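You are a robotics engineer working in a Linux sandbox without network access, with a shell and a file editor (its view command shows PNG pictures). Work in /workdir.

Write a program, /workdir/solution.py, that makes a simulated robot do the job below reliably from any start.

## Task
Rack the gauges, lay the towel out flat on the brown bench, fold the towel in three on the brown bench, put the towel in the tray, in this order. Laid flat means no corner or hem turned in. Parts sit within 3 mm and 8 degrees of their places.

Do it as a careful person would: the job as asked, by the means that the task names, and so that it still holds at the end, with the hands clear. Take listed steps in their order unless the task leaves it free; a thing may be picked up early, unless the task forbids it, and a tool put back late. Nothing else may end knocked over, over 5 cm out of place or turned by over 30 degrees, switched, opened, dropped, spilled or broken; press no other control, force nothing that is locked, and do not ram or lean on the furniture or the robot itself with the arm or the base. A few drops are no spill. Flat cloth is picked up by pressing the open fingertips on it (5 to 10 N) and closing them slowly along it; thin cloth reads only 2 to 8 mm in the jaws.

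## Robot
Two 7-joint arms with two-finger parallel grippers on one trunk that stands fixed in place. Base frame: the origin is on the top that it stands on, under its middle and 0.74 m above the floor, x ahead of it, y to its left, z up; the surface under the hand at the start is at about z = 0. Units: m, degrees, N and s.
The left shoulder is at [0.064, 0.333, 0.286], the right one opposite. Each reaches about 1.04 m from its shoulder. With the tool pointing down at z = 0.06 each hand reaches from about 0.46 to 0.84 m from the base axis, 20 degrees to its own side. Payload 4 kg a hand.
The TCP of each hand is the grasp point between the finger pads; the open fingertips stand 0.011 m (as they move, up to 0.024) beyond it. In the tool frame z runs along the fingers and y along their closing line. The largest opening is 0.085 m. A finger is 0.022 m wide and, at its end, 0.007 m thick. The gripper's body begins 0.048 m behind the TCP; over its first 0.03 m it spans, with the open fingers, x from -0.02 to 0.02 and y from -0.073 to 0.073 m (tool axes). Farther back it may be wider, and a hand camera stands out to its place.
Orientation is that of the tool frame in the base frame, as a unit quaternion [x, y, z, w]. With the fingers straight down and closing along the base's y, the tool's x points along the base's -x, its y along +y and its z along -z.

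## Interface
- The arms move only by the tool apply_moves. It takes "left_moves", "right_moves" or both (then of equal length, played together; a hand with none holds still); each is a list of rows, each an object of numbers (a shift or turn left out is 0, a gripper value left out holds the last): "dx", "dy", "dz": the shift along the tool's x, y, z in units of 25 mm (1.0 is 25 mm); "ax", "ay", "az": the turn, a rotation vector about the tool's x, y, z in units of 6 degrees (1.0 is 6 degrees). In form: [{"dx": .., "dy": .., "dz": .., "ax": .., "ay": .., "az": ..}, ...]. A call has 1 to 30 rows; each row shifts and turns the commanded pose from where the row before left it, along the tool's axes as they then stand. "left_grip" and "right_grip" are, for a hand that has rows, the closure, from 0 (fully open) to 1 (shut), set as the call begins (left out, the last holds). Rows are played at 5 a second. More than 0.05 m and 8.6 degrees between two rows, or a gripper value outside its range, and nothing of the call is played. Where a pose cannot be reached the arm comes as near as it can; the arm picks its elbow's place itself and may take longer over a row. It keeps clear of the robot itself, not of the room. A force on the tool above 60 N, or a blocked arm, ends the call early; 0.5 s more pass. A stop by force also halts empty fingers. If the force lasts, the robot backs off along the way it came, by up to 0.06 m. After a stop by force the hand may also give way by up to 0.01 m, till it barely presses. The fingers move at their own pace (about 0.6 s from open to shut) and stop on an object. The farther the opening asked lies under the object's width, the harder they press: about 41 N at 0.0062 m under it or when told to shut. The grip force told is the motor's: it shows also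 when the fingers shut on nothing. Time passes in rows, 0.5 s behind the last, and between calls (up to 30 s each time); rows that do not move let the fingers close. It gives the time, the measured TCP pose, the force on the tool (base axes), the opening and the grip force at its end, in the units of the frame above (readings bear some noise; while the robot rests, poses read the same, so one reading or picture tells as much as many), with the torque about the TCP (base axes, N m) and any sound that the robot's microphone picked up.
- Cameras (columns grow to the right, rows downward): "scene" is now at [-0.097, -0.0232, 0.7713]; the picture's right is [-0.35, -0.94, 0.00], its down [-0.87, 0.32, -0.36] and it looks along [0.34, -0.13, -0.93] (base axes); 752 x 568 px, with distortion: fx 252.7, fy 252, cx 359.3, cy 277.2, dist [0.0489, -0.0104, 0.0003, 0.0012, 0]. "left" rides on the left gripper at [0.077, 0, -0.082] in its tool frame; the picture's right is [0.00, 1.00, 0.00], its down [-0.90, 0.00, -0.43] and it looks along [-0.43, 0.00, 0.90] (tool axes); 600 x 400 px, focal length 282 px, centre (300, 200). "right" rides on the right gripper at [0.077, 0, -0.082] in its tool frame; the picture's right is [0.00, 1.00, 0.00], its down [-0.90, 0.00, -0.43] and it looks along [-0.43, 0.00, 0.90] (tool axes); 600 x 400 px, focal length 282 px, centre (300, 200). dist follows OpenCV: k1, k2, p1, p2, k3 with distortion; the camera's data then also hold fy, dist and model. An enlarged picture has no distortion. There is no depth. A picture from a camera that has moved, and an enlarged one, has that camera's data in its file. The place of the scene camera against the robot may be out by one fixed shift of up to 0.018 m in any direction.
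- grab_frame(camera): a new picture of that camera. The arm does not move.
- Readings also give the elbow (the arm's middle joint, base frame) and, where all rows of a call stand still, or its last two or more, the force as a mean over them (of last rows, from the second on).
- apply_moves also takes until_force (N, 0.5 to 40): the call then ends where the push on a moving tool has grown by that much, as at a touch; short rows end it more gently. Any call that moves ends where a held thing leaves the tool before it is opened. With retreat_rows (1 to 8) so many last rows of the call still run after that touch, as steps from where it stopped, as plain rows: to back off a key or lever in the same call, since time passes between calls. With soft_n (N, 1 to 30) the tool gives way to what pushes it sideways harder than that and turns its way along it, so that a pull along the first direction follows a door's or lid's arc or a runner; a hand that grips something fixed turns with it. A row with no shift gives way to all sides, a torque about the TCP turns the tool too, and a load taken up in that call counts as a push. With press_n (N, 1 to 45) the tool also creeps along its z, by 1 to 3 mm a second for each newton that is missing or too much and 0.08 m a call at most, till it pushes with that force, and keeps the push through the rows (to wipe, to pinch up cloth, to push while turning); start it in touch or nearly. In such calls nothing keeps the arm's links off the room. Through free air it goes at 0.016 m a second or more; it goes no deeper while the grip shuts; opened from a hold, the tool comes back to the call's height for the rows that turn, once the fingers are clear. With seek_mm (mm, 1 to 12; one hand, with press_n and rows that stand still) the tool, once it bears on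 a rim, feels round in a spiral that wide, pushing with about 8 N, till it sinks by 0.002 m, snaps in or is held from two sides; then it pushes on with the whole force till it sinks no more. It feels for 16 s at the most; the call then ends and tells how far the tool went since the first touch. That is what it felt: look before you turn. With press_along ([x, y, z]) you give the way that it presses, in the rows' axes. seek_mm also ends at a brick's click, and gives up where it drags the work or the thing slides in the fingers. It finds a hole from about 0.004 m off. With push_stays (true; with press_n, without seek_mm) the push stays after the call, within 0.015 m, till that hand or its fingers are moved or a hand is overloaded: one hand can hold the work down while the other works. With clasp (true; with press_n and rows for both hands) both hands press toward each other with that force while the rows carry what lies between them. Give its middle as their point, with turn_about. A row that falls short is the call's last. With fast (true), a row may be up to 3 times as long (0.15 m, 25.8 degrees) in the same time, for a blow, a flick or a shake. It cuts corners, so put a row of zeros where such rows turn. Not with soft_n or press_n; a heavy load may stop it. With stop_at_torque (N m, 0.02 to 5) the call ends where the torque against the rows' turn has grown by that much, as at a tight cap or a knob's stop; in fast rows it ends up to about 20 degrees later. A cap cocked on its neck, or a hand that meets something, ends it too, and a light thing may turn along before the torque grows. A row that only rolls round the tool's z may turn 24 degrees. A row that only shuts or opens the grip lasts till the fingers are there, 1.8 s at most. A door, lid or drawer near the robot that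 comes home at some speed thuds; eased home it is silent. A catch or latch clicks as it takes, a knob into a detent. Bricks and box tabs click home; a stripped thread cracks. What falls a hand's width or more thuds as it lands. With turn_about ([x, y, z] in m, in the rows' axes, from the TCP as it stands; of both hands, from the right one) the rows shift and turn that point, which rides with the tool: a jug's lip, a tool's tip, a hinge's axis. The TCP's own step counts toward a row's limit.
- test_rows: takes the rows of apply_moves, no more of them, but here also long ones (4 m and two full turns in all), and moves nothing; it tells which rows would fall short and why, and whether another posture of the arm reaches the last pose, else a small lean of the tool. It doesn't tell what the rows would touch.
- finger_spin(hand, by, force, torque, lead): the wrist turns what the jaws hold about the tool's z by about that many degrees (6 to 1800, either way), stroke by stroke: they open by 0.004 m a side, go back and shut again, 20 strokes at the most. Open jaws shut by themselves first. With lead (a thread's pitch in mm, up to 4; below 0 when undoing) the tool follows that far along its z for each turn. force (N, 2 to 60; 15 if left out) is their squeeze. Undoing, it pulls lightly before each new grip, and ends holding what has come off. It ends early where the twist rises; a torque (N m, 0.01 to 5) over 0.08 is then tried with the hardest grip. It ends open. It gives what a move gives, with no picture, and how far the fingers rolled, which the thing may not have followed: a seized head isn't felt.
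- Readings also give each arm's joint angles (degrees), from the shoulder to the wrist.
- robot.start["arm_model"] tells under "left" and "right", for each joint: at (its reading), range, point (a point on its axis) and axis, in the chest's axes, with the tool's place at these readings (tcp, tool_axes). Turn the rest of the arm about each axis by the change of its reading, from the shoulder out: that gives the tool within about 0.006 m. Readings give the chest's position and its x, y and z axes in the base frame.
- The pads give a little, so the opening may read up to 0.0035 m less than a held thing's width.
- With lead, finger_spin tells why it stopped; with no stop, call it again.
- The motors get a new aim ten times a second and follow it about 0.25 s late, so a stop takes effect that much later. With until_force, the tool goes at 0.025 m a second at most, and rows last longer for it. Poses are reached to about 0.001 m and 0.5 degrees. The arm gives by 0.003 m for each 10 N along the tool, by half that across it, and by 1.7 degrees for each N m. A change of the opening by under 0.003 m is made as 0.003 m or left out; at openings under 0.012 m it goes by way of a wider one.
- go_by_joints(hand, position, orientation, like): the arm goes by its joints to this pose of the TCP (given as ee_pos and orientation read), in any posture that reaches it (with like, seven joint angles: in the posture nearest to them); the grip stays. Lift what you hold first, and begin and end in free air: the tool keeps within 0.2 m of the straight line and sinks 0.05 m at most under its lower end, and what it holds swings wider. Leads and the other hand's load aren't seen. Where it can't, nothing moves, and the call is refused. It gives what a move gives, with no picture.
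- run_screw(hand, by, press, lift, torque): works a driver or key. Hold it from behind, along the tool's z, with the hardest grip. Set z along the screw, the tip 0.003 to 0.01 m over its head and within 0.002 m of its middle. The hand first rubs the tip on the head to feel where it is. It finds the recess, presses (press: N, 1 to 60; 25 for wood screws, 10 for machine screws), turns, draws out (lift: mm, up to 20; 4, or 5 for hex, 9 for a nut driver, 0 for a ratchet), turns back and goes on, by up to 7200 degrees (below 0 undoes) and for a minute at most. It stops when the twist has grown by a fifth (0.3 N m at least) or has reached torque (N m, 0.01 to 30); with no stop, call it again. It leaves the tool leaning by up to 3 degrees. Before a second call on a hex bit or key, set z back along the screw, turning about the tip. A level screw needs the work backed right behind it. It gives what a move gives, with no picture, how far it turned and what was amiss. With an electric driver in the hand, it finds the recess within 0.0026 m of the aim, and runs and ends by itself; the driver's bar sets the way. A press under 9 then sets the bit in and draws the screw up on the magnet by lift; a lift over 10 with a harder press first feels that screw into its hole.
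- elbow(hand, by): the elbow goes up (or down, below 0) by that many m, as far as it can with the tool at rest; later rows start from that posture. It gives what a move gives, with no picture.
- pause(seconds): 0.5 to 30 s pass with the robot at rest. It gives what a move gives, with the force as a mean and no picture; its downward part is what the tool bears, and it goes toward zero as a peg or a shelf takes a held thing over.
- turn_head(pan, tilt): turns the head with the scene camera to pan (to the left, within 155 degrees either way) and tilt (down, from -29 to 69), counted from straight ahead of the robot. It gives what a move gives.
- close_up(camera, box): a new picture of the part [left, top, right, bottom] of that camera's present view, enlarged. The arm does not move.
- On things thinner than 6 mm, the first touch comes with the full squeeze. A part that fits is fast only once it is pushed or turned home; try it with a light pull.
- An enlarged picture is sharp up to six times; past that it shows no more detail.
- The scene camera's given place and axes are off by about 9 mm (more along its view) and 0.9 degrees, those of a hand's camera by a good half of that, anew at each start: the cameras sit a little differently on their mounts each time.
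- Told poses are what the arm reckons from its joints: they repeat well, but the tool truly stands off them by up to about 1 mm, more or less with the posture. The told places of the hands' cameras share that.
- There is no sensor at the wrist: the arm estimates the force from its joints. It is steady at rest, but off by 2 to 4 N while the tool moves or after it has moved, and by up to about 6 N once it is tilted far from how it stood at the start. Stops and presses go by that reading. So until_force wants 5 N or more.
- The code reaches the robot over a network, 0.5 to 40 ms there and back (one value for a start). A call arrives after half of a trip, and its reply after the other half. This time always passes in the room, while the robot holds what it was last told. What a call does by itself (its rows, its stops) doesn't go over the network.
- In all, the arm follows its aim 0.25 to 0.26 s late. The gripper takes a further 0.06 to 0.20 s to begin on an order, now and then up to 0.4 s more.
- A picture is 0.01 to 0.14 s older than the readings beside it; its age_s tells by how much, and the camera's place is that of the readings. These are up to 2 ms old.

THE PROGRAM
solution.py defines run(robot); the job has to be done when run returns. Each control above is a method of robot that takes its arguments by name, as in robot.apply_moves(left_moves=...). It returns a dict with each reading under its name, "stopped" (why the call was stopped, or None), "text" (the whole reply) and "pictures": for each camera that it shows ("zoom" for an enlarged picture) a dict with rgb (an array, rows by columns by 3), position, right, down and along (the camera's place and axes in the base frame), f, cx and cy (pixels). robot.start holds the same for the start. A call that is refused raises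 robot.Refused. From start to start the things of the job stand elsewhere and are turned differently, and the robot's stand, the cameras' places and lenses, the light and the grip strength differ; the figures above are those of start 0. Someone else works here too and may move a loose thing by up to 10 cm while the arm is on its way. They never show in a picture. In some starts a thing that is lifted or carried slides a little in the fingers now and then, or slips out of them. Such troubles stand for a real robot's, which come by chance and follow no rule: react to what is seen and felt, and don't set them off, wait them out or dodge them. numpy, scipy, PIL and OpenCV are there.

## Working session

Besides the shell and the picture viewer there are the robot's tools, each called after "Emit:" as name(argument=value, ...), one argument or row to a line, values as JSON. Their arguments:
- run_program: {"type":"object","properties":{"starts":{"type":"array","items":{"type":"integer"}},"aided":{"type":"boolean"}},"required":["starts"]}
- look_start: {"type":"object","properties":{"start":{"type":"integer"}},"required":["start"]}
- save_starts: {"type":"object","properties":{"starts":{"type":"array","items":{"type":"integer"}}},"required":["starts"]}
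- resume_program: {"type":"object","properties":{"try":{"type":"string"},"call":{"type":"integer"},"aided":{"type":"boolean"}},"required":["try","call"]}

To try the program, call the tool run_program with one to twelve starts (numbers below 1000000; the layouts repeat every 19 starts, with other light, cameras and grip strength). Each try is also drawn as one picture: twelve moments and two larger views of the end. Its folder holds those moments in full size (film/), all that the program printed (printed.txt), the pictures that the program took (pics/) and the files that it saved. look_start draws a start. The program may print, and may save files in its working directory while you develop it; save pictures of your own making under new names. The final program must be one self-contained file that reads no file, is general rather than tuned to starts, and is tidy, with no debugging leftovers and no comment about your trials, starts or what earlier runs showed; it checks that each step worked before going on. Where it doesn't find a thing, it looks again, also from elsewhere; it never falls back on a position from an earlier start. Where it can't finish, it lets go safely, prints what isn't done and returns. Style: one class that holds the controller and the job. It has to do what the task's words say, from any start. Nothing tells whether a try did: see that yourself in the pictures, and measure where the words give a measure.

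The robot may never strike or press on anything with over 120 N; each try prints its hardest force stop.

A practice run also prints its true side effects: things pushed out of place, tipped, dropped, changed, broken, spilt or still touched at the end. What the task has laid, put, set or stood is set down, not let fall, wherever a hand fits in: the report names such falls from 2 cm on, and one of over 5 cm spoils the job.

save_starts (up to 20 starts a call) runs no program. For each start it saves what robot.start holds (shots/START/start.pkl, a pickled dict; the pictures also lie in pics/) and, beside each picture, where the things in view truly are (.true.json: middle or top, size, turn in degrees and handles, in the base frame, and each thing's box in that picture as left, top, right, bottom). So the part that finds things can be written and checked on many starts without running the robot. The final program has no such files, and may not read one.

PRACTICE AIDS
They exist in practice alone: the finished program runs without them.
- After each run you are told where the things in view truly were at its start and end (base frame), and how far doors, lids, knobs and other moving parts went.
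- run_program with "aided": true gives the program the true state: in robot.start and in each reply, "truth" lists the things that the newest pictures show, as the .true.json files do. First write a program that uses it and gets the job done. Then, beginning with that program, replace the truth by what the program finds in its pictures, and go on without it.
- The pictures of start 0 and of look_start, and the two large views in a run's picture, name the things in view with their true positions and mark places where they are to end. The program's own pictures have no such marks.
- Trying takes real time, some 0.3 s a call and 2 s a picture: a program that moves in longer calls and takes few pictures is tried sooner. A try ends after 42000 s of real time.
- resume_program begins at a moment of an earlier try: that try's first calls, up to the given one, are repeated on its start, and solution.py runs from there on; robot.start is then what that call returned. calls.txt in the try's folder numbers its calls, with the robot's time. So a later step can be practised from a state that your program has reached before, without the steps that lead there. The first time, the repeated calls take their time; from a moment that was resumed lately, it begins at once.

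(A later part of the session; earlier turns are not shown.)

```bash
cd /workdir; sed -n 1560,1830p final.py
```

```text
            points = middle + side / 2 * self.at(np.interp(share, [0, 0.2], [span, slack_span])[:, None]
                                                 * self.unit(heading + share * swing), 0.0)
            points[0] = hold.point
            twist = self.wrap(heading + np.pi * (side > 0) - hold.angle)
            angles = hold.angle + np.minimum(1, 2 * share) * twist + share * swing
            grips.append(Record(points=np.r_[points, way], angles=np.r_[angles, np.full(len(way), angles[-1])],
                                turns=hold.turns, held=hold.held, side=hold.side))
        return grips

    def plan_laying(self, holds, span, hands=None, taut=True, flip_cost=3):
        """The hands' plans for laying the towel down from these holds, which certain hands may have already.

        A hem that is laid with its other face up tends to stay turned in, and this costs extra."""
        candidates = []
        for option, order in product(self.laying_options(span), permutations(range(len(holds)))):
            if not (hands and len(hands) == 2 and option.hands != tuple(hands[index] for index in order)):
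                grips = self.carrying_grips([holds[index] for index in order], option.box, taut)
                extra = option.box.cost + flip_cost * sum(grip.side == side for grip, side in zip(grips, (-1, 1)))
                swing = abs(grips[0].angles[-1] - grips[0].angles[0]) * bool(span)
                candidates.append((option.cost - option.box.cost + extra + swing, extra, option, grips))
        best, limit = None, 50
        for estimate, extra, option, grips in sorted(candidates, key=lambda candidate: candidate[0])[:10]:
            if estimate < limit - 2:
                cost, plans = self.plan_grips(grips, [hands if hands and len(hands) == 1 else option.hands])
                if cost + extra < limit:
                    best, limit = Record(plans=plans, box=option.box, cost=cost + extra), cost + extra
        return best

    # ------------------------------------------------------------------ moving the tray

    def find_tray(self):
        """Look where the tray is now."""
        if self.tray:
            views = [self.view_from_above(self.tray.centre)]
            self.tray = self.find_level(views, "blue", TRAY_SIZE, TRAY_HEIGHT, self.tray_outline())
        if not self.tray:
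            self.survey()
        self.require(self.tray, "the tray isn't in sight")

    def tray_room(self, centres):
        """How much room the tray would have at these places, also from the towel where that lies outside it."""
        cloth = self.heap[self.outside(self.tray, self.heap) > 0.01][::2]
        return np.minimum(self.box_fits(centres, np.full(len(centres), self.tray.angle), TRAY_SIZE, for_tray=True),
                          self.outside(self.tray, cloth + self.tray.centre - centres[:, None]).min(1, initial=1) - 0.01)

    def plan_sliding(self, goal):
        """The cheapest way to slide the tray to a goal, straight or round one corner, and the grip on its rim."""
        start, share = self.tray.centre, np.linspace(0, 1, 7)[:, None, None]
        detours = np.array(list(product(np.linspace(-0.12, 0.12, 13), repeat=2)))
        vias = (start + goal) / 2 + detours
        ways = np.r_[start + share * (vias - start), vias + share * (goal - vias)]
        room = self.tray_room(ways.reshape(-1, 2)).reshape(ways.shape[:2])
        lack = np.maximum(0, min(0.012, room[0, 0], room[-1, 0]) - 0.002 - room.min(0))
        way = ways[[0, 3, 6, 10, 13], (np.linalg.norm(detours, axis=1) + 100 * lack).argmin()]
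        offsets, legs = self.at(way - start, 0.0), np.diff(way, axis=0) / np.linalg.norm(goal - start)
        outline = self.rectangle(TRAY_SIZE - 0.003, TRAY_HEIGHT + 0.007, 0.05, 6)
        rim = self.laid(outline, np.array([[*start, self.tray.angle]]))[0]
        points = rim.mean(1)[:, None, None]
        tilts = np.array([0, -15, 15, -30, 30]) * DEG
        rotations = self.attitude(self.bearing(rim[:, 1] - rim[:, 0])[:, None, None] + np.array([[0], [np.pi]]), tilts)
        positions = points + 0.012 * (-UP - rotations[..., 2])
        arms = points[..., :2] - start
        leverage = (10 * np.abs(arms @ (legs[:, ::-1] * [1, -1]).T) - 2 * arms @ legs.T).sum(-1)
        plans = []
        for hand in HANDS:
            cost = sum(self.grip_cost(hand, self.tray, positions + offset, rotations, RIM_GRIP) for offset in offsets)
            cost = 0.6 * cost + 2000 * lack.min() + tilts ** 2 + leverage
            best = np.unravel_index(cost.argmin(), cost.shape)
            plans.append(Record(cost=cost[best], hand=hand, position=positions[best], rotation=rotations[best],
                                offsets=offsets))
        return min(plans, key=lambda plan: plan.cost)

    def drag_tray(self, plan):
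        """Take the tray by its rim, if a look shows it still in its place, and slide it as planned."""
        hand, position, rotation, place = plan.hand, plan.position, plan.rotation, [*self.tray.centre, self.tray.angle]
        if not self.reach({hand: (self.hover(position), rotation)}, RIM_GRIP):
            return
        fit, _ = self.fit_outline([self.picture(hand)], lambda trials: self.laid(self.tray_outline(), trials),
                                  place, [0.004, 0.004, 0.015], 0.003)
        if np.linalg.norm(fit[:2] - place[:2]) > 0.01:
            return
        self.follow({hand: [(position + 0.035 * UP, rotation)]})
        if self.follow({hand: [(position, rotation)]}, until_force=8):
            self.hold([hand], opening=0.0)
            if 0.001 < self.width(hand) < 0.008:
                if self.tray_home is None:
                    self.tray_home = self.tray.centre
                self.follow({hand: [(position + offset + 0.001 * UP, rotation) for offset in plan.offsets]}, step=0.02)
                moved = (self.aim[hand][0] - position)[:2]
                self.heap = self.heap + moved * (self.outside(self.tray, self.heap) < 0)[:, None]
                self.tray.centre = self.tray.centre + moved
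            self.hold([hand], opening=RIM_GRIP)

    def slide_tray(self, goal):
        """Slide the tray until its centre is at goal. Tells whether it is."""
        for _ in range(5):
            if np.linalg.norm(goal - self.tray.centre) < 0.012:
                break
            plan = self.plan_sliding(goal)
            if plan.cost < 30:
                self.drag_tray(plan)
            self.find_tray()
        return np.linalg.norm(goal - self.tray.centre) < 0.03

    def move_tray(self, cost_of, spacing):
        """Slide the tray to where a cost, reckoned with the tray there, is least. Tells whether it got there."""
        tray, options = self.tray, []
        centres = tray.centre + spacing * np.array(list(product(range(-11, 12), repeat=2)))
        centres = centres[np.linalg.norm(centres - tray.centre, axis=1) < 0.33]
        for centre in [tray.centre, *centres[self.tray_room(centres) > 0.012]]:
            self.tray, way = Record(**{**vars(tray), "centre": centre}), np.linalg.norm(centre - tray.centre)
            jut = max(0, self.outside(self.bench, self.corners(self.tray)).max())
            options.append((cost_of() + (way > 0) * (2 + 4 * way + 30 * jut), centre))
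        self.tray = tray
        for cost, centre in sorted(options, key=lambda option: option[0])[:12]:
            if cost < 40 and (centre is tray.centre or self.plan_sliding(centre).cost < 15):
                return self.slide_tray(centre)
        return False

    def make_room(self):
        """Find where the towel can be laid and folded; if the tray leaves no room for that, slide it aside."""
        self.homes, self.layings = self.find_homes(), {}
        if not self.homes or self.homes[0].cost > 3.8:
            self.find_tray()
            size = TOWEL_SIZE + [0.06, 0.0]
            self.move_tray(lambda: min([box.cost for box in self.places_for(size)], default=np.inf), 0.04)
            self.homes = self.find_homes()
        self.require(self.homes, "there is no room to lay the towel flat")

    # ------------------------------------------------------------------ handling the towel

    def holds_cloth(self, hand):
        return 0.0012 < self.width(hand) < 0.035

    def fingertips(self, hand):
        return self.aim[hand][0] + TIP * self.aim[hand][1][:, 2]

    def raise_elbows(self, hands):
        """Bring up an elbow that has sunk sideways."""
        for hand in hands:
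            _, _, upright = self.placed(hand, self.posture(hand, *self.pose(hand)))
            if np.linalg.norm(upright - self.state[hand + "_elbow"]) > 0.08:
                self.call("elbow", hand=hand, by=0.15)

    def follow_plans(self, plans, first, last=None, **options):
        """Move the hands through some keys of their plans. Tells whether they got to the end."""
        self.raise_elbows(plans)
        return self.follow({hand: list(zip(*plan.poses))[first:last] for hand, plan in plans.items()}, **options)

    def let_go(self, hands):
        """Open the fingers and lift them clear."""
        self.hold(hands, 2, opening=PINCH + 0.008)
        self.shift(hands, 0.04 * UP, step=0.02)
        self.rise(hands)

    def sight_pinch(self, hand, plan, shape):
        """Correct a plan by a look at the towel's outline under the hand. Tells whether it still lies as it did."""
        view, point = self.picture(hand), plan.grip.points[0]
        now = self.towel_shape([view], point, 0.17, shape.z)
        distances = np.linalg.norm(shape.outline - point[:2], axis=1)
        old = shape.outline[(distances < distances.min() + 0.04) & shape.seen]
        old = old[self.sample(view, np.uint8(self.morph(view.free, cv2.MORPH_ERODE, 12)), self.at(old, shape.z)) > 0]
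        if not now or len(old) < 20:
            return bool(now)
        offset = np.zeros(2)
        for _ in range(25):
            gaps = now.outline - (old + offset)[:, None]
            gaps = gaps[np.arange(len(old)), np.linalg.norm(gaps, axis=-1).argmin(1)]
            offset += gaps.mean(0)
        misfit = np.linalg.norm(gaps, axis=1).mean()
        if misfit < 0.002:
            plan.poses[0][:, :2] += np.outer(np.linspace(1, 0, len(plan.poses[0])), offset)
        return misfit < 0.006 and np.linalg.norm(offset) < 0.03

    def pinch(self, plans, shape, opening=PINCH):
        """Pinch the towel where the hands' plans begin. Tells whether all hands hold it."""
        hands = list(plans)
        above = {hand: (self.hover(plan.poses[0][0]), plan.poses[1][0]) for hand, plan in plans.items()}
        if not self.reach(above, opening):
            return False
        if not all(self.sight_pinch(hand, plan, shape) for hand, plan in plans.items()):
            self.mismatches += 1
            return False
        starts = {hand: (plan.poses[0][0], plan.poses[1][0]) for hand, plan in plans.items()}
        self.follow({hand: [(start + 0.03 * UP, rotation)] for hand, (start, rotation) in starts.items()}, step=0.04)
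        for hand, (start, rotation) in starts.items():
            self.follow({hand: [(start - 0.012 * UP, rotation)]}, until_force=5)
        self.hold(hands, 4, opening=0.0, press_n=7)
        self.shift(hands, 0.012 * UP, step=0.012, opening=0.0)
        if all(map(self.holds_cloth, hands)):
            return True
        self.shift(hands, -0.009 * UP)
        self.let_go(hands)
        return False

    def plan_stretch(self, ways, reach):
        """The shift after which two hands can best go their ways by up to reach, and how far they can then go."""
        shifts = self.at(list(product(np.linspace(-0.24, 0.24, 13), repeat=2)), 0.0)
        shares, steps = np.minimum(1, np.arange(1, 11) / 4), np.maximum(0, np.arange(-3, 7) / 6) * reach
        poses = {hand: (self.aim[hand][0] + shares[:, None] * shifts[:, None] + steps[:, None] * way, self.aim[hand][1])
                 for hand, way in ways.items()}
        costs = [self.strain(hand, *poses[hand], 0.02, self.obstacles(), poses[OTHER[hand]]) for hand in ways]
        cost = sum(costs).cumsum(1)
        best = (np.minimum(cost, 50).sum(1) + 30 * np.linalg.norm(shifts, axis=1)).argmin()
        return shifts[best], steps[cost[best] < 50].max(initial=0)

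    def stretch(self, hands):
        """Draw two hands apart until the towel is taut between them. Gives the distance of their fingertips."""
        self.raise_elbows(hands)
        first, second = map(self.fingertips, hands)
        span = np.linalg.norm(second - first)
        ways = dict(zip(hands, np.outer((-1, 1), (second - first) / span)))
        shift, reach = self.plan_stretch(ways, (0.5 - span) / 2)
        if shift.any():
            self.shift(hands, shift, step=0.04)
        self.follow({hand: [(self.aim[hand][0] + reach * way, self.aim[hand][1])] for hand, way in ways.items()},
                    step=0.0048, until_force=8)
        self.follow({hand: [(self.aim[hand][0] - 0.004 * way, self.aim[hand][1])] for hand, way in ways.items()})
        return np.linalg.norm(self.fingertips(hands[1]) - self.fingertips(hands[0]))

    def present_holds(self, plans):
        points = [self.fingertips(hand) for hand in plans]
        for (hand, plan), point, other in zip(plans.items(), points, points[::-1]):
            closing = self.bearing(self.aim[hand][1][:, 1])
            angle = self.bearing(other - point) if len(plans) == 2 else closing
            side = plan.grip.side if len(plans) == 2 else 0
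            yield Record(point=point, angle=angle, turns={closing - angle: 0}, held=True, side=side)

    def put_down(self, hands):
        """Lower what these hands hold to the nearest free part of the bench, if it is still in the air, and let go."""
        holding = [hand for hand in hands if self.holds_cloth(hand)]
        tips = np.array([self.fingertips(hand) for hand in holding or hands])
        if holding and (height := tips[:, 2].min()) > 0.05:
            places = self.bench_places(10)
            ways = places - tips.mean(0)[:2]
            way = ways[(np.linalg.norm(ways, axis=1) - 3 * np.minimum(self.free_space(places), 0.15)).argmin()]
            self.shift(holding, self.at(way, 0.0))
            self.shift(holding, min(0, 0.1 - height) * UP)
            self.shift(holding, (0.02 - min(height, 0.1)) * UP, until_force=8)
        self.last_holds = np.array([self.fingertips(hand)[:2] for hand in hands])
        self.let_go(hands)

    def lay_down(self, laying, first):
        """Lay the held towel down as planned, drawing it out behind the hands, and let go.

        If one of two hands loses it, or they can't go on together, one hand lays it down alone."""
        plans, hands = laying.plans, list(laying.plans)
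        if len(hands) == 2:
            span = np.linalg.norm(self.fingertips(hands[1]) - self.fingertips(hands[0]))
            tips = [plan.poses[0] + TIP * plan.poses[1][..., 2] for plan in plans.values()]
            apart = self.at(tips[1] - tips[0], 0.0)
            for plan, side in zip(plans.values(), (1, -1)):
                plan.poses[0][:] += side * apart * (1 - span / np.linalg.norm(apart, axis=1, keepdims=True)) / 2
        self.heap = self.corners(laying.box)
        for keys in ((first, 6), (6, None)):
            done = self.follow_plans(plans, *keys, step=0.035)
            holding = [hand for hand in hands if self.holds_cloth(hand)]
            if not done or holding != hands:
                break
        if len(hands) == 2 and holding and self.fingertips(holding[0])[2] > 0.1:
            hand = max(holding, key=lambda hand: self.slack(hand, *self.aim[hand]))
            self.hold([OTHER[hand]], 2, opening=PINCH)
            self.rest([OTHER[hand]], OPENING)
            hands = [hand]
            if alone := self.plan_laying(list(self.present_holds({hand: plans[hand]})), 0.0, hands):
                return self.lay_down(alone, 2)
        self.put_down(hands)

    def hem_hold(self, tip, angle, side):
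        """A hold by the end of a hem, which runs from there at this angle with the cloth to one side (1 is left)."""
        slant = side * 22 * DEG
```

```bash
cd /workdir; sed -n 1830,2060p final.py
```

```text
        slant = side * 22 * DEG
        turns = {np.pi / 2: 0, np.pi / 2 + slant: 0.5, np.pi / 2 - slant: 1.5, 0.0: 2.5}
        point = tip + INSET * (self.unit(angle) + self.unit(angle + side * np.pi / 2))
        return Record(point=self.at(point, 0.002), angle=angle, held=False, side=side,
                      turns={turn + flip: cost for turn, cost in turns.items() for flip in (0, np.pi)})

    def corner_hold(self, corner, hem):
        return self.hem_hold(corner.tip, corner.hems[hem], 1 - 2 * hem)

    def spreading_choices(self, shape):
        """Ways to lift the towel for spreading it, the best first: by an edge, two corners, one or any point."""
        choices, corners = [], self.find_corners(shape)
        for points in self.straight_edges(shape):
            doubt, span = self.judge_edge(shape, points)
            inward = self.unit(self.bearing(points[-1] - points[0]) + np.pi / 2)
            usable = points[self.free_space(points + INSET * inward) > 0.016]
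            if len(usable) < 180:
                continue
            doubt, points, holds = doubt + 0.015 * (len(points) - len(usable)), usable, []
            for line, side in ((points, 1), (points[::-1], -1)):
                angle = self.bearing(line[70] - line[15])
                tip = line[15] + self.unit(angle) * ((line[0] - line[15]) @ self.unit(angle))
                tip = next((corner.tip for corner in corners if np.linalg.norm(corner.tip - tip) < 0.012), tip)
                holds.append(self.hem_hold(tip, angle, side))
            choices.append(Record(doubt=doubt, span=span, holds=holds, taut=True))
        for pair in combinations(corners, 2):
            distance, heading = np.linalg.norm(pair[1].tip - pair[0].tip), self.bearing(pair[1].tip - pair[0].tip)
            errors = np.abs(self.wrap(np.array([pair[0].hems, pair[1].hems + np.pi]) - heading))
            span = min([known for known in SPANS if known > distance - 0.015], default=SPANS[-1])
            doubt = 2.4 + 0.4 * (errors.min(1) ** 2).sum() - 0.6 * np.log(pair[0].score * pair[1].score)
            choices.append(Record(doubt=doubt + 9 * (distance < 0.15) + (span == SPANS[-1]), span=span, taut=False,
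                                  holds=list(map(self.corner_hold, pair, errors.argmin(1)))))
        for corner in corners:
            hold = self.corner_hold(corner, 0)
            hold.angle, hold.side = hold.angle + np.pi / 4, 0
            hold.turns = dict.fromkeys((np.arange(4) + 0.5) * np.pi / 2, 0)
            choices.append(Record(doubt=4.3 - np.log(corner.score), span=0.0, holds=[hold], taut=True))
        inner = shape.cells[np.linalg.norm(shape.cells[:, None] - shape.outline[::5], axis=-1).min(1) > 0.015]
        for point in self.random.permutation(inner)[:8]:
            hold = Record(point=self.at(point, 0.002), angle=self.bearing(shape.box.centre - point), held=False, side=0,
                          turns=dict.fromkeys(np.arange(8) * np.pi / 4, 0))
            doubt = 9 - 10 * np.linalg.norm(point - shape.box.centre)
            choices.append(Record(doubt=doubt, span=0.0, holds=[hold], taut=True))
        for choice in choices:
            points = np.array([hold.point for hold in choice.holds])
            again = np.linalg.norm(points[:, None, :2] - self.last_holds, axis=-1).min(1).max() < 0.05
            choice.doubt += 2 * again + self.in_vain.count((choice.span, choice.taut)) + 0.5 * self.random.random()
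            choice.doubt += 20 * (self.outside(self.bench, points).max() > -0.014)
        return sorted([choice for choice in choices if choice.doubt < 20], key=lambda choice: choice.doubt)

    def spread_towel(self, shape):
        """Lift the towel by the best holds that the hands can take, and lay it down drawn out."""
        best, limit = None, np.inf
        for choice in self.spreading_choices(shape):
            if choice.doubt < limit - 0.5:
                flip_cost = 10 if choice.doubt < 2 else 3
                laying = self.plan_laying(choice.holds, choice.span, taut=choice.taut, flip_cost=flip_cost)
                if laying and choice.doubt + 0.2 * laying.cost < limit:
                    best, limit = (choice, laying), choice.doubt + 0.2 * laying.cost
        self.require(best, "no hand can take the towel where it lies")
        choice, laying = best
        self.last_holds = np.r_[self.last_holds[-6:], [hold.point[:2] for hold in choice.holds]]
        if not self.pinch(laying.plans, shape):
            return
        self.in_vain.append((choice.span, choice.taut))
        hands = list(laying.plans)
        if choice.taut:
            return self.lay_down(laying, 1)
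        self.follow_plans(laying.plans, 1, 5, step=0.04)
        span = self.stretch(hands) + 2 * INSET
        if stretched := self.plan_laying(list(self.present_holds(laying.plans)), span, hands):
            return self.lay_down(stretched, 2)
        self.follow_plans(laying.plans, 4, 5, step=0.04)
        self.lay_down(laying, 5)

    def lay_flat(self):
        """Spread the towel until it lies flat where it can be folded. Gives its outline."""
        area = 0.0
        for attempt in range(24):
            shape = self.find_towel()
            if abs(shape.area - area) > 0.04 * TOWEL_SIZE.prod():
                area, self.in_vain = shape.area, []
            flat = self.is_flat(shape, min(0.022 + 0.002 * attempt, 0.04))
            if flat and self.plan_folds(self.extent(shape, shape.box.angle)) < 30:
                return shape
            self.spread_towel(shape)
        self.require(False, "the towel doesn't come to lie flat")

    def fold_end(self, shape, angle, reach):
        """Fold the towel's back end, seen along this angle, forward by a share of its length. Gives its outline."""
        for _ in range(3):
            box = self.extent(shape, angle)
            _, plans = self.plan_grips(self.fold_grips(box, reach * box.size[0]))
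            pinched = plans and self.pinch(plans, shape)
            if pinched:
                self.follow_plans(plans, 1, step=0.025)
                self.let_go(list(plans))
            shape, area = self.find_towel(0.008), shape.area
            if pinched or not plans or abs(shape.area / area - 1) > 0.04:
                break
        return shape

    def is_folded(self, shape, angle, thirds):
        """Whether the outline is a tidy rectangle, so many thirds of the towel long at this angle."""
        box = self.extent(shape, angle)
        right_size = (np.abs(box.size - TOWEL_SIZE * [thirds / 3, 1]) < [0.028, 0.03]).all()
        return right_size and box.skew < 0.04 and box.gap < 0.03

    def fold_towel(self, shape):
        """Fold the flat towel in three, one end over the other.

        Gives the new outline and the direction in which the upper end points, or None for that if it went wrong."""
        angle = self.extent(shape, shape.box.angle).angle
        if self.unit(angle) @ (self.tray.centre - shape.box.centre) < 0:
            angle += np.pi
        shape = self.fold_end(shape, angle, FOLDS[0])
        if not self.is_folded(shape, angle, 2):
            return shape, None
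        shape = self.fold_end(shape, angle + np.pi, FOLDS[1])
        return shape, angle + np.pi if self.is_folded(shape, angle, 1) else None

    def plan_stowing(self, shape, angle, hands):
        """The cost and the plans for laying the folded towel in the tray, by so many hands on its side at angle."""
        box, best = self.extent(shape, angle), (np.inf, None)
        front, hang = box.size[0] / 2 - BITE, box.size[0] - BITE
        back, height = np.array([[hang + 0.008, hang + 0.075], [hang + 0.008, hang + 0.012],
                                 [hang - 0.035, hang - 0.015], [0.4 * hang, 0.5 * hang], [0, 0.012]]).T
        lift = self.at(box.centre + np.outer([front, front - 0.3 * hang], self.unit(box.angle)), [0.002, height[0]])
        for swing in self.wrap(self.tray.angle - box.angle + (hands - 1) * np.pi / 2 + np.array([0, np.pi])):
            if hands == 1 or abs(swing) < 2:
                descent = self.at(self.tray.centre + np.outer(front - back, self.unit(box.angle + swing)), height)
                middles = np.r_[lift, descent]
                angles = box.angle + swing * (np.arange(len(middles)) > 1)
                across = self.at((box.size[1] / 2 - BITE) * self.unit(angles + np.pi / 2), 0.0)
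                grips = [Record(points=middles + side * across, angles=angles, turns=self.end_turns(-side), held=False)
                         for side in ((-1, 1) if hands == 2 else (0,))]
                best = min(best, self.plan_grips(grips), key=lambda option: option[0])
        return best

    def stow_towel(self, shape, angle):
        """Lay the folded towel, whose upper end points at this angle, in the tray. Tells whether it lies tidily in it.

        Both hands take it where all three layers end, with the tray slid into their reach; else one takes an end."""
        self.find_tray()
        self.move_tray(lambda: self.plan_stowing(shape, angle, 2)[0], 0.03)
        for _ in range(4):
            options = [self.plan_stowing(shape, angle, 2)]
            if options[0][0] > 25:
                options = [self.plan_stowing(shape, angle + turn, 1) for turn in (np.pi / 2, -np.pi / 2)]
            _, plans = min(options, key=lambda option: option[0])
            if plans and self.pinch(plans, shape, WIDE_PINCH):
                self.follow_plans(plans, 1, 3, step=0.025)
                self.follow_plans(plans, 3, step=0.015)
                self.heap = self.corners(self.tray)
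                self.put_down(list(plans))
                return self.is_stowed()
            shape = self.find_towel(0.008)
            if not self.is_folded(shape, angle, 1):
                break
        return False

    def is_stowed(self):
        """Whether the towel lies inside the tray, still folded."""
        self.find_tray()
        shape = self.find_towel(0.012)
        return (self.outside(self.tray, shape.outline).max() < 0.003 and shape.area > 0.28 * TOWEL_SIZE.prod()
                and (np.abs(shape.box.size - [TOWEL_SIZE[1], TOWEL_SIZE[0] / 3]) < 0.05).all())

    # ------------------------------------------------------------------ the job

    def put_towel_away(self):
        """Lay the towel flat, fold it and put it in the tray, beginning anew if it comes undone."""
        for _ in range(4):
            self.make_room()
            shape = self.lay_flat()
            shape, angle = self.fold_towel(shape)
            if angle is not None and self.stow_towel(shape, angle):
                return
        self.require(False, "the towel doesn't stay folded")

    def check_rack(self):
        """Look at the rack once more, and put back any gauge that has left it."""
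        view = self.view_from_above(self.rack.centre)
        for name in self.racked():
            gauge = self.fit_gauge([view], name, Record(base=self.hole(name), axis=UP), 0.003)
            in_sight = self.sample(view, view.free, gauge.base + np.linspace(0.02, 0.06, 5)[:, None] * UP).all()
            if in_sight and (gauge.score < 0.15 or np.linalg.norm(gauge.base - self.hole(name)) > 0.014):
                del self.gauges[name]
        self.rack_gauges()

    def return_tray(self):
        if self.tray_home is not None:
            self.require(self.slide_tray(self.tray_home), "the tray can't be slid back")

    def clear_hands(self):
        """Set down what a hand still holds, and take the hands away."""
        for hand in HANDS:
            if self.state[hand + "_grasp_force"] > 5:
                self.put_down([hand])
        self.rest(HANDS, OPENING)

    @staticmethod
    def attempt(step):
        """Do a step of the job. Tells whether it worked, and prints why if it didn't."""
        try:
            step()
            return True
        except Exception as trouble:
            print(f"Stopped: {trouble!r}")
            return False

    def run(self):
        steps = {"find the bench": self.get_ready, "rack the gauges": self.rack_gauges,
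                 "lay the towel flat, fold it and put it in the tray": self.put_towel_away,
                 "check the rack": self.check_rack}
        while steps and self.attempt(next(iter(steps.values()))):
            del steps[next(iter(steps))]
        if self.bench:
            self.attempt(self.clear_hands)
            if not self.attempt(self.return_tray):
                steps["put the tray back"] = self.return_tray
            self.attempt(self.clear_hands)
        print("Not done: " + "; ".join(steps) if steps else "Done.")


def run(robot):
    Job(robot).run()
```

```bash
cd /workdir; sed -n 1,70p src/30_camera.py; cat build.sh; cat t_sp.py; cat t_raw.py; cat t_un.py; cat t_gain.py
```

```text
    # ------------------------------------------------------------------ cameras

    def picture(self, camera, box=None):
        """A new picture with its camera's data, corrected for the mount of a hand's camera."""
        if box is None:
            raw = self.call("grab_frame", camera=camera)["pictures"][camera]
        else:
            raw = self.call("close_up", camera=camera, box=[int(edge) for edge in box])["pictures"]["zoom"]
        return self.develop(camera, raw)

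    def develop(self, camera, raw):
        rgb, axes = raw["rgb"], np.array([raw["right"], raw["down"], raw["along"]])
        lens = np.array([[raw["f"], 0, raw["cx"] - 0.5], [0, raw.get("fy", raw["f"]), raw["cy"] - 0.5], [0, 0, 1]])
        if "dist" in raw:
            rgb = cv2.undistort(rgb, lens, np.array(raw["dist"], float))
        mount = self.mount.get(camera, np.zeros(6))
        position = raw["position"] + mount[:3] @ axes
        matrix = lens @ Rotation.from_rotvec(mount[3:]).as_matrix().T @ axes
        view = Record(camera=camera, rgb=rgb, position=position, matrix=matrix, focal=raw["f"],
                      log=np.log(rgb.astype(np.float32) + 12), colours={}, blurred={})
        view.free = self.free_of_robot(view)
        if camera not in self.gains:
            self.gains[camera] = self.white_balance(view)
        balanced = cv2.GaussianBlur(rgb.astype(np.float32) / 255, (0, 0), 0.7) * self.gains[camera]
        view.hsv = cv2.cvtColor(balanced, cv2.COLOR_RGB2HSV)
        hue, saturation, value = np.moveaxis(view.hsv, -1, 0)
        hue[hue > 300] -= 360
        brown = (np.abs(hue - 22) < 9) & (np.abs(saturation - 0.38) < 0.2) & (view.free > 0)
        value /= np.percentile(value[brown], 65) if brown.mean() > 0.03 else 0.45
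        return view

    def white_balance(self, view):
        """The gains that take most of a camera's colour cast away, judged by the bench in front of the robot."""
        grid = Record(origin=np.array([0.05, -0.38]), shape=(80, 152), cell=0.005)
        rgb = np.float32(self.top_view(view, view.rgb, 0.0, grid)[self.top_view(view, view.free, 0.0, grid) > 0])
        bare = rgb[(rgb[:, 2] > 0.42 * rgb[:, 0]) & (rgb[:, 2] < 1.1 * rgb[:, 0])]
        gains = (BENCH_TINT / np.median(bare, 0)) ** 0.75 if len(bare) > 300 else np.ones(3)
        return np.float32(gains / gains[1])

    @staticmethod
    def colour(view, name):
        """How surely each pixel has this colour, from 0 to 1."""
        if name not in view.colours:
            low, high = np.float32(COLOURS[name]).reshape(3, 2).T
            inside = np.minimum(view.hsv - low, high - view.hsv) / np.float32([4, 0.1, 0.25])
            view.colours[name] = np.clip(inside + 0.5, 0, 1).prod(-1) * view.free
        return view.colours[name]

    @staticmethod
    def pixels(view, points):
        rays = ((points - view.position).reshape(-1, 3) @ view.matrix.T).reshape(np.shape(points))
        return rays[..., :2] / np.maximum(rays[..., 2:], 1e-3)

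    def free_of_robot(self, view):
        """The pixels that look downward and that the robot doesn't cover."""
        rows, columns = np.indices(view.rgb.shape[:2])
        rays = np.dstack([columns, rows, np.ones_like(rows)]) @ np.linalg.inv(view.matrix).T
        free = np.uint8(rays[..., 2] < -0.3 * np.linalg.norm(rays, axis=-1))
        balls = [self.fixed_balls()]
        for hand in HANDS:
            position, rotation = self.pose(hand)
            arm, tool = self.balls(hand, position, rotation, self.width(hand))
            balls.append(arm[:8])
            if hand != view.camera:
                balls += [arm[8:], tool]
                continue
            half, tip = self.width(hand) / 2, 0.013 + 0.013 * np.sqrt(max(0, 1 - (self.width(hand) / OPENING) ** 2))
            for side, (outer, front) in product((-1, 1), ((0.010, tip), (0.018, tip - 0.02), (0.05, tip - 0.045))):
                block = np.array(list(product((-0.012, 0.015), side * (half + np.array([-0.001, outer])),
                                              (front, -0.05))))
#!/bin/bash
cd /workdir; cat src/*.py > job.py; python3 -c "import job"
from t_raw import *
run='015/209'
j,names=rawjob(run,sorted(glob.glob(sys.argv[1]+'/v*.pkl'))[-1]); print(j.mount)
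c=np.array([0.3,-0.02]); sh=j.towel_shape([rawview(j,run,'393_right')],c,z=0.008); print(sh.box)
ims=[]
for n in ['352_left','388_left','400_left','433_left','399_right','288_left']:
    v=rawview(j,run,n,0.044); now=j.towel_shape([v],c,0.3,0.008)
    im=v.rgb[...,::-1].copy()
    for s,col in((sh,(255,0,0)),(now,(0,0,255))):
        cv2.polylines(im,[np.int32(j.pixels(v,j.at(s.outline,0.008)))],True,col,1)
    ims.append(np.hstack([im,np.uint8(255*np.dstack([v.colours[k] for k in('stripe','yellow','pale')]))]))
    print(n,[v.hsv[y,x].round(2) for y,x in((50,350),(200,300),(200,450),(170,150))])
cv2.imwrite('v/sheet.png',cv2.resize(np.vstack([np.hstack(ims[i:i+2]) for i in(0,2,4)]),None,fx=.75,fy=.75))
# views from the pictures of an unaided run (hand pose taken from the camera's data)
from dev import *
import json,glob
def rawpic(run,name):
    p=f'runs/{run.replace("/","_start")}/pics/{name}'
    d=json.load(open(p+'.json')); d['rgb']=cv2.imread(p+'.png')[...,::-1].copy()
    d['position']=np.array(d['position']); return d
def setpose(j,hand,d,width):
    R=np.array([d['right'],d['down'],d['along']]).T@CAMERA_AXES
    R=Rotation.from_matrix(R); P=d['position']-R.as_matrix()@CAMERA_PLACE
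    j.state[hand+'_ee_pos']=P; j.state[hand+'_orientation']=R.as_quat(); j.state[hand+'_width']=width
    o=OTHER[hand]; P,R=j.rest_pose(o,np.sign(j.shoulder[o][1])*0.6); j.state[o+'_ee_pos']=P; j.state[o+'_orientation']=Rotation.from_matrix(R).as_quat()
def rawview(j,run,name,width=0.0853):
    d=rawpic(run,name); hand=name.split('_')[1]; setpose(j,hand,d,width); return j.develop(hand,d)
def rawjob(run,like):
    """like: a dev pickle of the same layout, for bench and rack"""
    j,_=offline(like); j.mount={}; j.gains={}
    names=sorted(os.path.basename(f)[:-4] for f in glob.glob(f'runs/{run.replace("/","_start")}/pics/*.png'))
    for hand in HANDS:
        n=[x for x in names if x.endswith(hand) and not x.startswith('000')][0]
        j.picture=lambda h:rawview(j,run,n); j.calibrate(hand)
    del j.picture
    return j,names
# t_un.py size run...  : top views of the towel in the high pictures of unaided runs (last N distinct states)
from t_raw import *
size,N=int(sys.argv[1]),int(sys.argv[2]); rows=[]
like={int(r.split('start')[1])%19:r for r in sorted(glob.glob('runs/01[24]_start*'))}
for run in sys.argv[3:]:
    lay=int(run.split('/')[1])%19
    j,names=rawjob(run,sorted(glob.glob(like.get(lay,like[1])+'/v*.pkl'))[-1]); ims=[]; last=None
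    high=[n for n in names if n[4:] in HANDS and abs(rawpic(run,n)['position'][2]-0.5)<0.03]
    for n in high[::-1]:
        v=rawview(j,run,n); y=(j.mosaic([v],'yellow',0.003)>0.5)&j.on_bench()
        if y.sum()<3000: continue
        c=j.cells(y).mean(0); sh=j.towel_shape([v],c,z=0.006)
        if not sh or (~sh.seen).sum()>150: continue
        if last is not None and np.linalg.norm(sh.box.centre-last[0])<0.02 and abs(sh.area/last[1]-1)<0.1: continue
        last=sh.box.centre,sh.area; R=0.26 if sh.area>0.09 else 0.19
        g=j.grid_around(sh.box.centre,R,2*R/size); im=np.ascontiguousarray(j.top_view(v,v.rgb,0.006,g)[:size,:size][::-1,::-1,::-1])
        im=np.uint8(np.clip(im*(200/np.percentile(im,90)),0,255)); im=cv2.resize(im,(size,size))
        cv2.putText(im,f'{run[4:]} {n[:5]} {sh.area/TOWEL_SIZE.prod():.2f} {sh.box.size[0]:.3f}x{sh.box.size[1]:.3f}',(3,14),0,.45,(255,255,255),1); ims.append(im)
        if len(ims)==N: break
    rows.append(np.hstack([np.zeros((size,size,3),np.uint8)]*(N-len(ims))+ims[::-1]))
cv2.imwrite('v/sheet.png',np.vstack(rows))
from t_raw import *
j,_=offline(sorted(glob.glob('runs/014_start96/v*.pkl'))[-1]); rows=[]
for r in sorted(glob.glob('runs/01[0-5]_start*')):
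    run=r[5:].replace('_start','/'); names=sorted(os.path.basename(f)[:-4] for f in glob.glob(r+'/pics/*.png'))
    for h in HANDS:
        j.gains={}; mine=[n for n in names if n[4:]==h and n[:3]!='000']
        if not mine: continue
        rawview(j,run,mine[0]); g=j.gains[h]; Y=[];S=[]
        for n in [n for n in mine if abs(rawpic(run,n)['position'][2]-0.5)<0.03][:10]:
            rgb=cv2.GaussianBlur(rawpic(run,n)['rgb'].astype(np.float32)/255,(0,0),0.7); hu,s,v=np.moveaxis(cv2.cvtColor(rgb*g,cv2.COLOR_RGB2HSV),-1,0)
            y=(abs(hu-50)<14)&(s>0.55)
            if y.sum()<5000: continue
            c=cv2.morphologyEx(np.uint8(y),cv2.MORPH_CLOSE,np.ones((15,15),np.uint8))>0
            st=cv2.erode(np.uint8(c&~y),np.ones((4,4),np.uint8))>0; st&=v>np.median(v[y])*0.9
            if st.sum()>50: Y.append(np.median(rgb[y],0));S.append(np.median(rgb[st],0))
        if Y: rows.append((run+h[0],g,np.median(Y,0),np.median(S,0)))
hsv=lambda c:cv2.cvtColor(np.float32(c)[None,None],cv2.COLOR_RGB2HSV)[0,0]
G=np.array([x[1] for x in rows]); print(len(rows),'gain median',np.median(G,0),G.min(0),G.max(0))
for e in (0,0.5,0.65,0.75,0.9,1):
    S=np.array([x[3]*x[1]**(e/0.75) for x in rows]); Y=np.array([hsv(x[2]*x[1]**(e/0.75)) for x in rows]); sat=np.array([hsv(s)[1] for s in S])
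    print(e,'stripe chroma sd',np.log(S[:,::2]/S[:,1:2]).std(0),'sat',np.sort(sat)[[0,len(sat)//2,-3,-2,-1]],'yellow hue',np.sort(Y[:,0])[[0,1,-2,-1]],'sat',Y[:,1].min().round(2))
```

```bash
cd /workdir; diff -r src_015 src; cat dev.py; cat ed.py; cat t_mock.py; ls runs
```

```text
diff -r src_015/00_head.py src/00_head.py
48a49
> SETBACK = 0.017                 # how much nearer to the hem a fold's pinch is made, for each radian of its slant
52a54,55
> # The bench's red, green and blue in a picture without a colour cast.
> BENCH_TINT = np.array([1.3, 1.0, 0.82])
72c75
<         self.shoulder, self.aim, self.mount, self.focal = {}, {}, {}, {}
---
>         self.shoulder, self.aim, self.mount, self.focal, self.gains = {}, {}, {}, {}, {}
88c91
<         self.last_holds, self.in_vain = np.full((1, 2), np.inf), []
---
>         self.last_holds, self.in_vain, self.mismatches = np.full((1, 2), np.inf), [], 0
diff -r src_015/30_camera.py src/30_camera.py
22c22,25
<         view.hsv = cv2.cvtColor(cv2.GaussianBlur(rgb.astype(np.float32) / 255, (0, 0), 0.7), cv2.COLOR_RGB2HSV)
---
>         if camera not in self.gains:
>             self.gains[camera] = self.white_balance(view)
>         balanced = cv2.GaussianBlur(rgb.astype(np.float32) / 255, (0, 0), 0.7) * self.gains[camera]
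>         view.hsv = cv2.cvtColor(balanced, cv2.COLOR_RGB2HSV)
27a31,38
> 
>     def white_balance(self, view):
>         """The gains that take most of a camera's colour cast away, judged by the bench in front of the robot."""
>         grid = Record(origin=np.array([0.05, -0.38]), shape=(80, 152), cell=0.005)
>         rgb = np.float32(self.top_view(view, view.rgb, 0.0, grid)[self.top_view(view, view.free, 0.0, grid) > 0])
>         bare = rgb[(rgb[:, 2] > 0.42 * rgb[:, 0]) & (rgb[:, 2] < 1.1 * rgb[:, 0])]
>         gains = (BENCH_TINT / np.median(bare, 0)) ** 0.75 if len(bare) > 300 else np.ones(3)
>         return np.float32(gains / gains[1])
diff -r src_015/60_towel_sight.py src/60_towel_sight.py
119c119,121
<         """The towel's outline, looking again from elsewhere while it is out of sight or partly hidden."""
---
>         """The towel's outline, looking again from elsewhere while it is out of sight or partly hidden.
> 
>         When close looks have twice failed to confirm an outline, the other hand's camera is tried first."""
128c130,131
<             views = views * bool(shape) + [self.view_from_above(target, attempt // 2 % 2 if shape else attempt % 2)]
---
>             rank = (self.mismatches // 2 + (attempt // 2 if shape else attempt)) % 2
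>             views = views * bool(shape) + [self.view_from_above(target, rank)]
diff -r src_015/70_towel_plan.py src/70_towel_plan.py
9,12c9,15
<         would twist it, and the grip has the shares by which the hand squares up."""
<         turns = np.array(list(grip.turns))
<         tilt, side = LEANS.T
<         closing = grip.angles[:, None] + turns - np.outer(getattr(grip, "squaring", 0), self.wrap(2 * turns) / 2)
---
>         would twist it: such a grip has the shares of the slant that are kept, and it begins nearer to the hem."""
>         turns, (tilt, side) = np.array(list(grip.turns)), LEANS.T
>         points, closing = grip.points[:, None], grip.angles[:, None] + turns
>         if hasattr(grip, "kept"):
>             slants = self.wrap(2 * turns) / 2
>             closing = closing - np.outer(1 - grip.kept, slants)
>             points = points - SETBACK * np.outer(grip.kept, np.abs(slants))[..., None] * self.at(self.unit(grip.angles[0]), 0)
14c17
<         positions = grip.points[:, None, None] - TIP * rotations[..., 2]
---
>         positions = points[:, :, None] - TIP * rotations[..., 2]
111c114
<                                 angles=np.full(4, box.angle), turns=self.end_turns(side), squaring=[0, 0.1, 0.6, 1]))
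---
>                                 angles=np.full(4, box.angle), turns=self.end_turns(side), kept=np.array([1, 0.9, 0.4, 0])))
diff -r src_015/80_towel.py src/80_towel.py
160c160,163
<         if not (self.reach(above, opening) and all(self.sight_pinch(hand, plans[hand], shape) for hand in hands)):
---
>         if not self.reach(above, opening):
>             return False
>         if not all(self.sight_pinch(hand, plan, shape) for hand, plan in plans.items()):
>             self.mismatches += 1
import sys,os,time,pickle,copy
sys.path.insert(0,'/workdir')
from job import *
import job
np.set_printoptions(precision=4,suppress=True,linewidth=200)
class Dev(Job):
    verbose=False
    def __init__(s,robot):
        s.T0=time.time(); s.k=0; s.ncall=0
        super().__init__(robot)
    def log(s,*a):
        print('[%.0fs w%.0f c%d v%d]'%(s.state['time_s'],time.time()-s.T0,s.ncall,s.k),*a,flush=True,file=open('log.txt','a') if s.save else sys.stdout)
    def note(s,*a):
        s.log(*a)
        t=s.thing('towel') if a[0] in('towel',) else None
        if t: s.log('   TRUE',t.get('lies_open'),t.get('top_z'),t.get('own_corners'))
    def call(s,control,**k):
        try: r=super().call(control,**k)
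        except s.robot.Refused as e:
            g=(np.array(k['position']),Rotation.from_quat(k['orientation']).as_matrix()) if 'position' in k else None
            s.log('!! refused',control,str(e)[:40],g and (k['hand'],g[0],round(s.clearance(k['hand'],*g),3),round(s.clearance(k['hand'],*s.aim[k['hand']]),3),sys._getframe(3).f_code.co_name,sys._getframe(4).f_code.co_name)); raise
        s.ncall+=1
        if s.room is not None:
            for h in HANDS:
                o=s.outside(s.room,np.array(s.state[h+'_elbow']))+0.055
                if o>0.0 and control=='apply_moves': s.log('!! elbow near wall',h,round(o,3),s.state[h+'_elbow'])
        if control=='go_by_joints' and r['stopped']: s.log('!! joints',r['stopped'])
        for h in HANDS:
            if h+'_moves' in k:
                e=np.linalg.norm(s.placed(h,s.posture(h,*s.pose(h)))[2]-s.state[h+'_elbow'])
                if e>0.1: s.log('elbow off',h,round(e,3),s.state[h+'_joint angles'])
        if control=='apply_moves':
            txt=[l for l in r['text'].split('\n') if 'reach' in l or 'sound' in l or 'heard' in l]
            if txt or (r['stopped'] and 'as was asked' not in r['stopped']): s.log('!!',r['stopped'],txt)
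        return r
    def develop(s,camera,raw):
        v=super().develop(camera,raw)
        s.k+=1
        if s.save:
            st={k:x for k,x in s.state.items() if k!='pictures'}
            r=dict(raw); r['rgb']=cv2.imencode('.png',raw['rgb'])[1]
            pickle.dump(dict(camera=camera,raw=r,state=st,who=sys._getframe(2).f_code.co_name+'/'+sys._getframe(3).f_code.co_name,
                mem=s.memory()),open('v%03d.pkl'%s.k,'wb'))
        return v
    save=True
    def force(s,hand): return np.array(s.state[hand+'_contact_force'])
    def memory(s): return {k:x for k,x in s.__dict__.items() if k not in('robot','state','random','T0','k')}
    def thing(s,name):
        for t in s.state.get('truth') or []:
            if t['name'].startswith(name): return t
class Fake:
    Refused=KeyError
    def __init__(s,start): s.start=start
def offline(f,cls=None):
    d=pickle.load(open(f,'rb')); d['raw']['rgb']=cv2.imdecode(d['raw']['rgb'],1)
    st=pickle.load(open('/workdir/shots/0/start.pkl','rb'))
    j=(cls or Dev)(Fake(st)); j.save=False; j.__dict__.update(d['mem']); j.state=d['state']; j.save=False
    j.gains=dict(d['mem'].get('gains',{})); j.__dict__.pop('racked',0); j.layings=dict(j.layings); j.free_air=[p[:2] for p in j.__dict__.get('visited',j.free_air)]; j.focal={h:281.5 for h in HANDS}; j.__dict__.setdefault('misses',[]); j.refusals=list(j.refusals); j.askew=set(j.askew); j.room=j.room or j.bench; j.last_holds=j.__dict__.get('last_holds')
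    if ('/011_' in f or '/010_' in f) and j.bench and int(f.split('start')[1].split('/')[0])%19 not in (10,16): j.free_air.append(np.array([0.75,0.])); j.set_bench(j.bench)
    if '/007_' in f: j.mount={h:m+[0,-0.0005,0,-0.0128,0,0] for h,m in j.mount.items()}
    return j,d
def loadview(j,f):
    d=pickle.load(open(f,'rb')); d['raw']['rgb']=cv2.imdecode(d['raw']['rgb'],1)
    j.state=d['state']; return j.develop(d['camera'],d['raw'])
def sub(f,a,b,n=1):
    s=open(f).read(); assert s.count(a)>=1,(f,a); open(f,'w').write(s.replace(a,b) if n==0 else s.replace(a,b,n))
def between(f,a,b,new):
    s=open(f).read(); i=s.index(a); k=s.index(b,i) if b else len(s); open(f,'w').write(s[:i]+new+s[k:])
from t_seq import *
class Mock:
    Refused=KeyError
    def __init__(s,j): s.j=j; s.p={h:j.aim[h] for h in HANDS}; s.w=dict.fromkeys(HANDS,0.085); s.thick=0.005
    def rep(s,stopped=None):
        r=dict(stopped=stopped,text='',time_s=0)
        for h in HANDS:
            r[h+'_ee_pos']=s.p[h][0]; r[h+'_orientation']=Rotation.from_matrix(s.p[h][1]).as_quat(); r[h+'_width']=s.w[h]; r[h+'_grasp_force']=30*(s.w[h]<0.01)
            r[h+'_elbow']=s.j.placed(h,s.j.posture(h,*s.p[h]))[2]
        return r
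    def go_by_joints(s,hand,position,orientation,like): s.p[hand]=np.array(position),Rotation.from_quat(orientation).as_matrix(); return s.rep()
    def apply_moves(s,**k):
        for h in HANDS:
            if h+'_grip' in k: s.w[h]=max(s.thick,0.085*(1-k[h+'_grip']))
            P,R=s.p[h]; rows=k.get(h+'_moves',[]); assert h+'_moves' not in k or 1<=len(rows)<=30,len(rows)
            for r in rows:
                d=0.025*np.array([r['dx'],r['dy'],r['dz']]); a=6*np.array([r['ax'],r['ay'],r['az']]); assert np.linalg.norm(d)<=0.05 and np.linalg.norm(a)<=8.6,(d,a)
                P=P+R@d; R=R@Rotation.from_rotvec(a,degrees=True).as_matrix()
            s.p[h]=P,R
        return s.rep()
run=sys.argv[1]; N=notes(run); shapes=[]
for v,n,_ in N:
    j,vs=load(run,v,n); shapes.append(j.towel_shape(vs,j.heap.mean(0)))
j,vs=load(run,*N[0][:2]); j.robot=Mock(j); j.rounds=12; j.draw=0.04; j.last_holds=np.full((1,2),np.inf); j.tray_home=None
it=iter(shapes)
def ft(z=0):
    s=next(it); j.heap=s.cells; return s
j.find_towel=ft; j.picture=lambda h:vs[0]; j.sight_pinch=lambda *a:True; j.find_tray=lambda:0; j.fit_outline=lambda v,o,p,*a:(np.array(p),0.5)
j.get_ready=lambda:0; j.check_racked=lambda *a:0; j.is_stowed=lambda:True
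j.log=lambda *a:a[0] in('choice','laying','touch','laid','taut') or print(str(a)[:260] if a[0]!='ERROR' else a[1])
j.run()
002_start1
003_start1
004_start13
004_start14
004_start18
004_start4
005_start18
006_start18
007_start0
007_start1
007_start10
007_start12
007_start14
007_start16
007_start17
007_start3
007_start4
007_start6
007_start8
007_start9
008_start0
008_start10
008_start16
008_start3
009_start19
009_start20
009_start21
009_start22
009_start23
009_start24
009_start25
009_start26
009_start27
009_start28
009_start29
009_start35
010_start38
010_start39
010_start40
010_start41
010_start42
010_start43
010_start44
010_start46
010_start48
010_start49
010_start50
010_start54
011_start57
011_start58
011_start59
011_start60
011_start61
011_start62
011_start64
011_start65
011_start67
011_start69
011_start72
011_start73
012_start78
012_start79
012_start82
012_start85
012_start86
012_start87
012_start89
012_start90
012_start91
012_start92
012_start93
012_start94
013_start85
014_start100
014_start101
014_start102
014_start104
014_start105
014_start110
014_start111
014_start112
014_start95
014_start96
014_start98
014_start99
015_start200
015_start201
015_start202
015_start203
015_start204
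015_start205
015_start206
015_start207
015_start208
015_start209
015_start210
015_start211
016_start207
```

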